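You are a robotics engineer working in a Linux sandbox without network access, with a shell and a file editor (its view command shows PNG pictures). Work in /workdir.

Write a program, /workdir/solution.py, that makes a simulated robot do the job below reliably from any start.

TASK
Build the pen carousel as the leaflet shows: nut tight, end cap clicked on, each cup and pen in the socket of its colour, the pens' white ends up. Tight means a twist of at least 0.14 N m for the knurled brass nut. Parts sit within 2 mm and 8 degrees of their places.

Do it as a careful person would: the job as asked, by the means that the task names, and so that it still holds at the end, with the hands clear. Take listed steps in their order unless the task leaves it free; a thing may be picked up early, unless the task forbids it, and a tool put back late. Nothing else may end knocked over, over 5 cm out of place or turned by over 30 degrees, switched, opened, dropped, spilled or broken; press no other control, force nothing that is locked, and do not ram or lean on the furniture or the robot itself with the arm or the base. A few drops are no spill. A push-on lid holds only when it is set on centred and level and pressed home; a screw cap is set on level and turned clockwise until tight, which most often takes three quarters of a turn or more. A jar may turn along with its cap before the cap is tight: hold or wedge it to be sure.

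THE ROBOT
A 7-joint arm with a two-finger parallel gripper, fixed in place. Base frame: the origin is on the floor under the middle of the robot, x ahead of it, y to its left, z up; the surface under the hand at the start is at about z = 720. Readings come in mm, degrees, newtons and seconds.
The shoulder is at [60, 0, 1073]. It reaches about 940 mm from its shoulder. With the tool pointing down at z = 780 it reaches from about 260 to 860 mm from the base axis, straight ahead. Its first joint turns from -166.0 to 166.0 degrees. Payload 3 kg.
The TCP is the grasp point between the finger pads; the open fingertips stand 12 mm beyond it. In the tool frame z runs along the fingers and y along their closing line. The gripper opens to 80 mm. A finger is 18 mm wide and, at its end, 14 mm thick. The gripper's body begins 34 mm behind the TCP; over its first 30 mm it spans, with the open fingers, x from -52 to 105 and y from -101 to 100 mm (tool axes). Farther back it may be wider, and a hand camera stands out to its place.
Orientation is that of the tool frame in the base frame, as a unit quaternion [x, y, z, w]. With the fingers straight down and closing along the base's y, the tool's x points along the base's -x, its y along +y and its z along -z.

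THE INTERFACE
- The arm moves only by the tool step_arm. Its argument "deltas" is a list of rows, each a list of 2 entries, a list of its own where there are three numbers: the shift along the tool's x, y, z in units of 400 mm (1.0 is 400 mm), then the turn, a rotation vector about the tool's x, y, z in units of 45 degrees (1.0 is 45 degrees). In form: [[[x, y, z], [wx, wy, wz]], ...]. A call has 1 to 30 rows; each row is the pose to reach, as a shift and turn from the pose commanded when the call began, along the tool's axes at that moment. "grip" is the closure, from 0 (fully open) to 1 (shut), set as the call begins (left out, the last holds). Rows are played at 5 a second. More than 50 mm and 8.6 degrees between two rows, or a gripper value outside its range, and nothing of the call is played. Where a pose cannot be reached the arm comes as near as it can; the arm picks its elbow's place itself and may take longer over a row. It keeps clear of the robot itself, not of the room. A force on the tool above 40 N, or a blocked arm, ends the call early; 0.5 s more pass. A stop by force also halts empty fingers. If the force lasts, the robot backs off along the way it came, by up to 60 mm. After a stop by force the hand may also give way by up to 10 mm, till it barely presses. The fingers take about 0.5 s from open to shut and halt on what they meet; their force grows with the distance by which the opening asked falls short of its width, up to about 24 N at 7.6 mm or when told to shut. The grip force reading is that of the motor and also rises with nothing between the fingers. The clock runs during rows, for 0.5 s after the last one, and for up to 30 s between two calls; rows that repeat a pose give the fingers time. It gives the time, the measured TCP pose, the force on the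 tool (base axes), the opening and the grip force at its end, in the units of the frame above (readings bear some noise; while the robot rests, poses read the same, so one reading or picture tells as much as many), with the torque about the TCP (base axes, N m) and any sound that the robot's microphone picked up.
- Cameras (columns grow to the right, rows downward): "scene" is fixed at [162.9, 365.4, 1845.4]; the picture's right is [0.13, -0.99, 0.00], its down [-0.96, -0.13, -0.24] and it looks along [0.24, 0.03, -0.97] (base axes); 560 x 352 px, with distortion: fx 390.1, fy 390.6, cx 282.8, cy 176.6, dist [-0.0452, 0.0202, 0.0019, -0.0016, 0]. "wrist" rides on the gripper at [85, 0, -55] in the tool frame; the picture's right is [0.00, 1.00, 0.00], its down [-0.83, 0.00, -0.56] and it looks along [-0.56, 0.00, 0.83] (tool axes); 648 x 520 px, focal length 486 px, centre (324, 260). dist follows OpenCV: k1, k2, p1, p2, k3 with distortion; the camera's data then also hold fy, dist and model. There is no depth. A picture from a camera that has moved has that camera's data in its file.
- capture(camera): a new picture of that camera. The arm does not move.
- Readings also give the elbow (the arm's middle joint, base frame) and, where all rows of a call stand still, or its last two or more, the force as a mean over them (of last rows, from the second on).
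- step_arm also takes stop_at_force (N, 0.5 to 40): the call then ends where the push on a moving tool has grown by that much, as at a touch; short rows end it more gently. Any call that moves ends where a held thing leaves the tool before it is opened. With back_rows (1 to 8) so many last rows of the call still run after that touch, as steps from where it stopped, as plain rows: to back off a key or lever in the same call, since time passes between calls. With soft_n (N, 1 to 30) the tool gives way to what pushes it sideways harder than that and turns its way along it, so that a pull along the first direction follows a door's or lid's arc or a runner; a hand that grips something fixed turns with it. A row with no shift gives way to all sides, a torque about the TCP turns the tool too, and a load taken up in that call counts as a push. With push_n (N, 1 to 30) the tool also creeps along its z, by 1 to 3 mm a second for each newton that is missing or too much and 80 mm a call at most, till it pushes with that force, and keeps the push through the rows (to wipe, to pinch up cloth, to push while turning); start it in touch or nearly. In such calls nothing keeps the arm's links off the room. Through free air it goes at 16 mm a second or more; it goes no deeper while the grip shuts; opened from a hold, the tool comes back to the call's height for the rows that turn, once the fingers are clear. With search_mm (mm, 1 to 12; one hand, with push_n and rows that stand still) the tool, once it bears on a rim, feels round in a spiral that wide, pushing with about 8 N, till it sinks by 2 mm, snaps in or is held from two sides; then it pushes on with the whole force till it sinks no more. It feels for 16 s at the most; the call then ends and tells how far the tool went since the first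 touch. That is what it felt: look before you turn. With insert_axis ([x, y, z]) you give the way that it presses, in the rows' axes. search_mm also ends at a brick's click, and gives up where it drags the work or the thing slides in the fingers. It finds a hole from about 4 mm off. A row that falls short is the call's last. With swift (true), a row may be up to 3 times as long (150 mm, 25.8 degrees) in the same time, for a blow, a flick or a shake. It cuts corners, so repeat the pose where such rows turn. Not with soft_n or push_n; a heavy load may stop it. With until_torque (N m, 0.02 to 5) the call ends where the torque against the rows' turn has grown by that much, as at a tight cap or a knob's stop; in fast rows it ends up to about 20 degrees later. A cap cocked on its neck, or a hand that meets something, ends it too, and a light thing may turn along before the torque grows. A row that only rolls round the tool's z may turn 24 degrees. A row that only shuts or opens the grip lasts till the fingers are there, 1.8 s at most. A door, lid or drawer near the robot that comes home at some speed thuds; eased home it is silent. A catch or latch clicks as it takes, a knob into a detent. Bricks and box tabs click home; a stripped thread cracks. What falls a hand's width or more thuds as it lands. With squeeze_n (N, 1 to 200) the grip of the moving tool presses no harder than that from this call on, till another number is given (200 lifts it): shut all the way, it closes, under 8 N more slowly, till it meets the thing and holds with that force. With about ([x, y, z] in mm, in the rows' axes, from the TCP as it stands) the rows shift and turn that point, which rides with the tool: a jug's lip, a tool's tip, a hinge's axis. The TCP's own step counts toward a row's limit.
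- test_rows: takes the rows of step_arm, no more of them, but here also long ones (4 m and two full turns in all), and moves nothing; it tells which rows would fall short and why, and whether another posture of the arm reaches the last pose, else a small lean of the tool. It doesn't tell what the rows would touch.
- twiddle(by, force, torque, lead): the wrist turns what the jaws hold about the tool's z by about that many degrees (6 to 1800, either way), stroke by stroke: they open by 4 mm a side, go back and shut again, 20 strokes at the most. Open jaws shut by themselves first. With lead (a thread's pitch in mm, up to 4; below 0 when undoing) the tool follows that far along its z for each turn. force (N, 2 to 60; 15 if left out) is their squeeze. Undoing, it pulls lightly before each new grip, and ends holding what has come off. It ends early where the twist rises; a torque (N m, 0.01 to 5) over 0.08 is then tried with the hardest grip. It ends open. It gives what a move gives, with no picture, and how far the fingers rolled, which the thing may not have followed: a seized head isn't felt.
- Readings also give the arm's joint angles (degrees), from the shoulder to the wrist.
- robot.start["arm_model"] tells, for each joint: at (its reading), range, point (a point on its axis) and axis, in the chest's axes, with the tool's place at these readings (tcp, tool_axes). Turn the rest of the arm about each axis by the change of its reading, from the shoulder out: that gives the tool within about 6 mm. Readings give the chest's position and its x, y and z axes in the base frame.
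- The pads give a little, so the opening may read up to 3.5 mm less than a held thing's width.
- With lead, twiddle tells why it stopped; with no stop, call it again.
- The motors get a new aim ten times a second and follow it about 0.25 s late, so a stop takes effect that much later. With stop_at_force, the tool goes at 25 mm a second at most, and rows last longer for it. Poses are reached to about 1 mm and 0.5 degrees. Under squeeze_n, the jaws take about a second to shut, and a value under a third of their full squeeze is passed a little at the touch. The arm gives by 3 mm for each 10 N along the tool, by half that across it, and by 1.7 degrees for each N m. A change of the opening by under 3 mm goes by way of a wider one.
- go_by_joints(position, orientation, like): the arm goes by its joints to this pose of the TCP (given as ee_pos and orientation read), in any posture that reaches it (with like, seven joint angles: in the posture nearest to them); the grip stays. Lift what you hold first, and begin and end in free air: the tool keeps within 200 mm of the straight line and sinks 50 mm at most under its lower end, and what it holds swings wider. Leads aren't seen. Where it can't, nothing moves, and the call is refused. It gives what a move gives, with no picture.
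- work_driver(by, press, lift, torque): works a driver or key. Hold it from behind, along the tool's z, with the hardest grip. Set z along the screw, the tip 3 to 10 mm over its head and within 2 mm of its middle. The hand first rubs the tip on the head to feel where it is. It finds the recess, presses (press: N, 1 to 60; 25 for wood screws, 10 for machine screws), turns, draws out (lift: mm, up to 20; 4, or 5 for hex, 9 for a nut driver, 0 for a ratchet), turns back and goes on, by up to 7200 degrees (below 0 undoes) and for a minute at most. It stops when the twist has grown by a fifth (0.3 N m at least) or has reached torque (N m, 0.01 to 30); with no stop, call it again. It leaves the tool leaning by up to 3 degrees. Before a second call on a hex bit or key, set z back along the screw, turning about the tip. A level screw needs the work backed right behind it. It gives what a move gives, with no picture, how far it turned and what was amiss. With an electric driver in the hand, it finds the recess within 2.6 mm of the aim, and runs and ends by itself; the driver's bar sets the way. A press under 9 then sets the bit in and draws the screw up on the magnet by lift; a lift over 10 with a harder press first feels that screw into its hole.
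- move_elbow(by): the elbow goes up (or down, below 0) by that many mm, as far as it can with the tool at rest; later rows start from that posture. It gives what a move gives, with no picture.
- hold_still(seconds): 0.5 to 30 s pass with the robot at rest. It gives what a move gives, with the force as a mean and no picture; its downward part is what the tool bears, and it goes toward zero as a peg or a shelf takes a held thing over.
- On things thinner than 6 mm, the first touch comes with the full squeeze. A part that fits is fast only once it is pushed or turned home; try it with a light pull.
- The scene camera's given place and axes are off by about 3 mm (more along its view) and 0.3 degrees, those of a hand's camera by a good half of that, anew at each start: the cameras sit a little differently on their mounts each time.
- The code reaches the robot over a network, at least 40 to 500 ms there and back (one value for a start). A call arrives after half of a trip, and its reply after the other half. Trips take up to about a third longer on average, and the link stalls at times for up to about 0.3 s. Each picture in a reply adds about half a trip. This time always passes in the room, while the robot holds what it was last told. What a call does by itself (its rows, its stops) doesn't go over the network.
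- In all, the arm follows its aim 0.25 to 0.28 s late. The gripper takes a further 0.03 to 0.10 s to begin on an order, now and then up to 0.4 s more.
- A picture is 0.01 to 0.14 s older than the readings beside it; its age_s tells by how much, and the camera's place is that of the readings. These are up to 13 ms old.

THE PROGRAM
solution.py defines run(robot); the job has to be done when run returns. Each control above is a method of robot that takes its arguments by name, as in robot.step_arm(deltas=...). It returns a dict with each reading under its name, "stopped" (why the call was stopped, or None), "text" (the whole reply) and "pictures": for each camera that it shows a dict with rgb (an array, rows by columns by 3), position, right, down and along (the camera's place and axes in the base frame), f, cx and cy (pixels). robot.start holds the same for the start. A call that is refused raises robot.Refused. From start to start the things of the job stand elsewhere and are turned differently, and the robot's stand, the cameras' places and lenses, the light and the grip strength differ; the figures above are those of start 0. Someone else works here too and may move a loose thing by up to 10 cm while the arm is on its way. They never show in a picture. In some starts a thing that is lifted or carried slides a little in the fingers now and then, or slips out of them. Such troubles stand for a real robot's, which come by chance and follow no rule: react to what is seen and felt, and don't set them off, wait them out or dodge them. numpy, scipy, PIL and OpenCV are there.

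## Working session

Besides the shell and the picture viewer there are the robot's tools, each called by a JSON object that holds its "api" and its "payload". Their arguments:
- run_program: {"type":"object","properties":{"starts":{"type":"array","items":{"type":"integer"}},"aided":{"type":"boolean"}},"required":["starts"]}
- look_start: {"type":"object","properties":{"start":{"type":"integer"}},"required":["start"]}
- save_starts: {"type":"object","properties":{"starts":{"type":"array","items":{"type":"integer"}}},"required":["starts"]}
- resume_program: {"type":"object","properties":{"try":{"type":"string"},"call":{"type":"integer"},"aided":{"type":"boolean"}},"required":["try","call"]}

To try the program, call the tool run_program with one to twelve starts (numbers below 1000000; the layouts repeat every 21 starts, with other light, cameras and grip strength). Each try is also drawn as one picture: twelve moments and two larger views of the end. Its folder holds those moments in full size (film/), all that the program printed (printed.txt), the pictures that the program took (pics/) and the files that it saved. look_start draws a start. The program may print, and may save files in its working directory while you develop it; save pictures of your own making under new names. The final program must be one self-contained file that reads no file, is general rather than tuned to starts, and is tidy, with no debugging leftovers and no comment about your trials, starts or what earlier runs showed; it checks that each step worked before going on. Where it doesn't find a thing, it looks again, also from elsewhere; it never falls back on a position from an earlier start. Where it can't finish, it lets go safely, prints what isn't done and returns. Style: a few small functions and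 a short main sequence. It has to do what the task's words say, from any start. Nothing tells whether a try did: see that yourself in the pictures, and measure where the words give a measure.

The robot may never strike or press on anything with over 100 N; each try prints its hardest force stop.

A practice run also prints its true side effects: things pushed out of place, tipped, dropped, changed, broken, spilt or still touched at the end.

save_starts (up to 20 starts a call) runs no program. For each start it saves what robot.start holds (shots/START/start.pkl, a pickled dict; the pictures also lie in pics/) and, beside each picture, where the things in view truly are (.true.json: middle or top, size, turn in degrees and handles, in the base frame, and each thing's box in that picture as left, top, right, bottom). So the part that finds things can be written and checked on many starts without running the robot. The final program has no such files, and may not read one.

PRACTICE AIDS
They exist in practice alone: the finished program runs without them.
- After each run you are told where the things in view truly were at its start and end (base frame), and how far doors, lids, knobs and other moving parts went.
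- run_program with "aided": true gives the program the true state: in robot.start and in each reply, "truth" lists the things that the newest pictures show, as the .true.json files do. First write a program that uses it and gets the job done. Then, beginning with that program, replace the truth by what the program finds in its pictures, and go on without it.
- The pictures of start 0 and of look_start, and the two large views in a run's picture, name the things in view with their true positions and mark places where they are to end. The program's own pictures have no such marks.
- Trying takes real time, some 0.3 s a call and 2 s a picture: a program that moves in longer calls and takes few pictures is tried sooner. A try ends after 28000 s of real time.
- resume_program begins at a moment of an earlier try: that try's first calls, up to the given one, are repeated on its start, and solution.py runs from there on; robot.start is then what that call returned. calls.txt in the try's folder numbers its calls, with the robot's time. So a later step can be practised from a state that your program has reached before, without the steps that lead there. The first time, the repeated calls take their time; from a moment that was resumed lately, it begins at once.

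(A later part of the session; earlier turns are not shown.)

View /workdir/v/a.png

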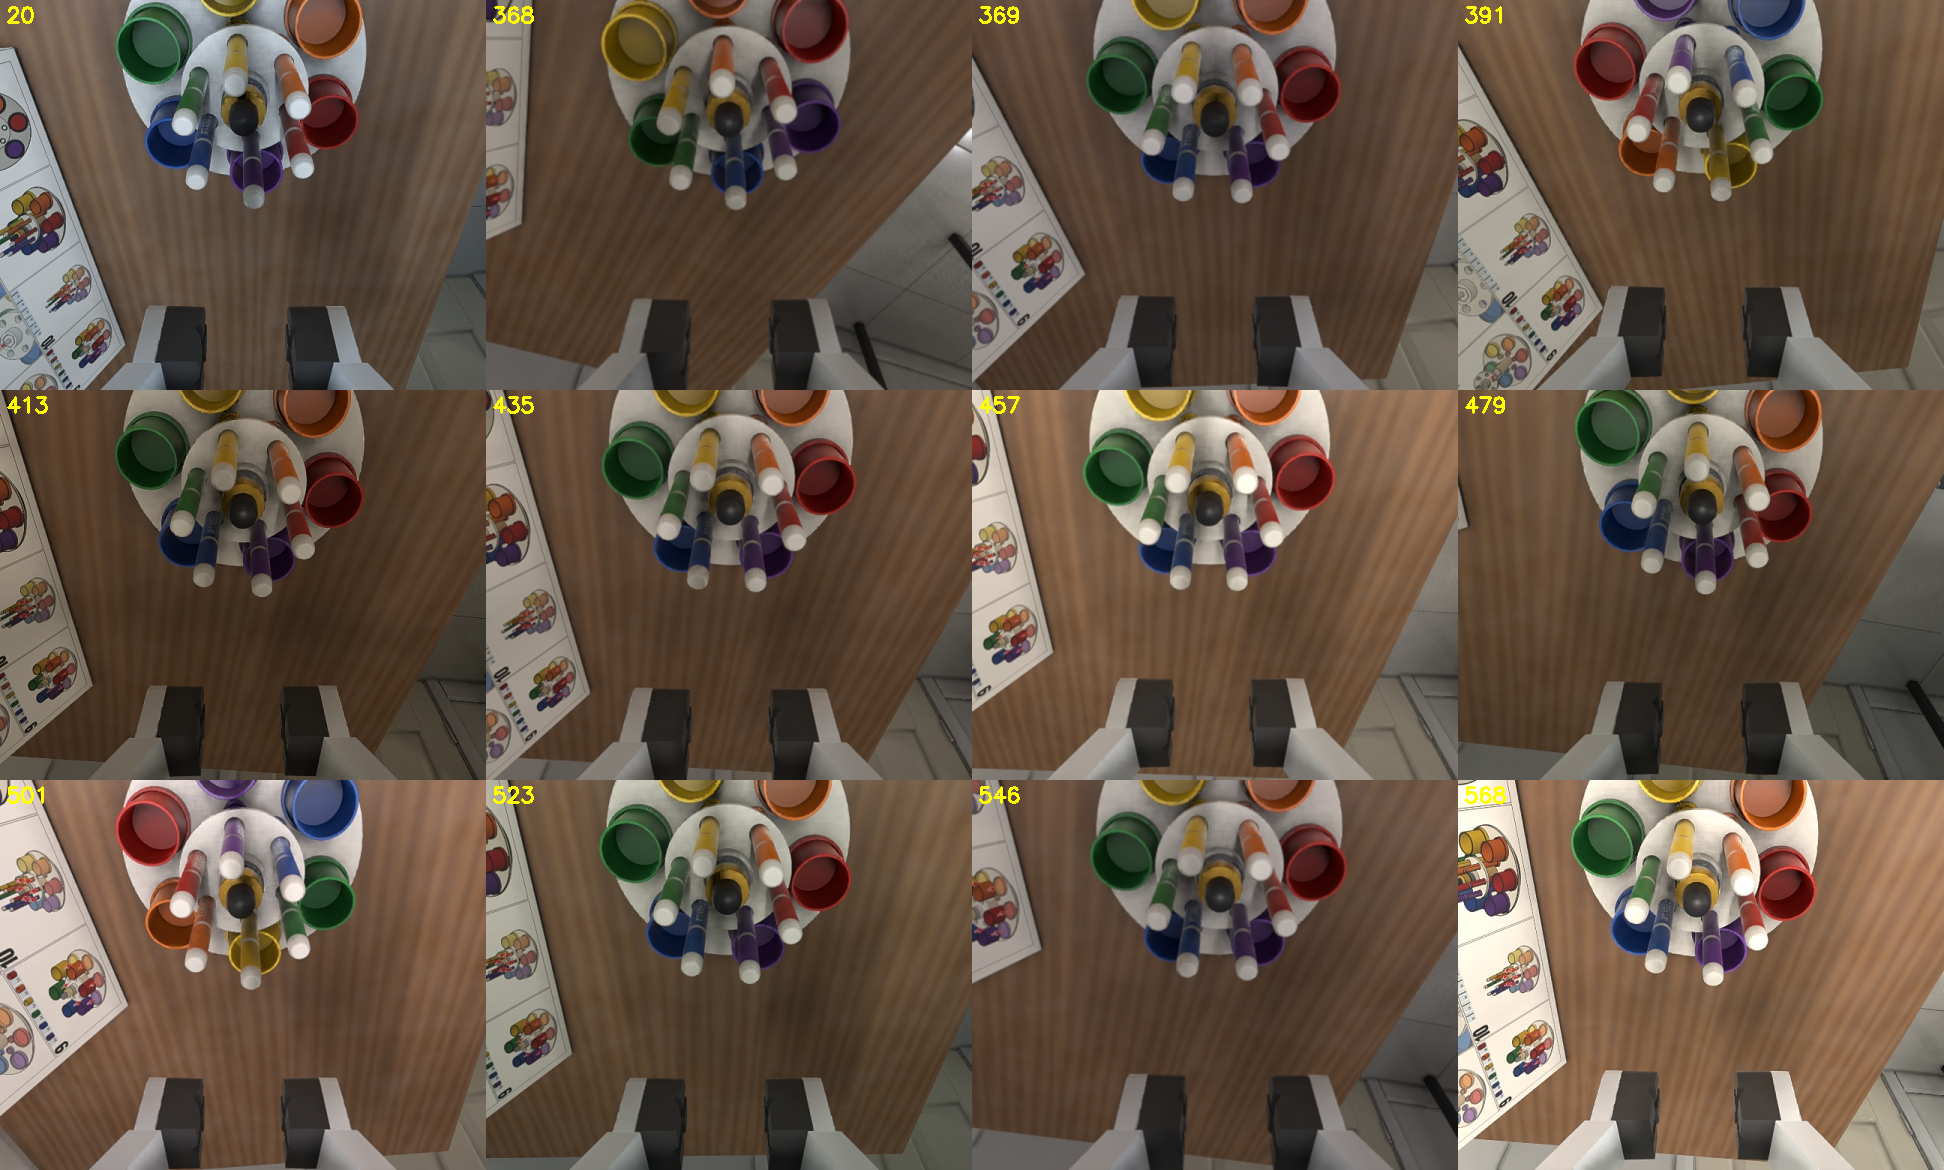

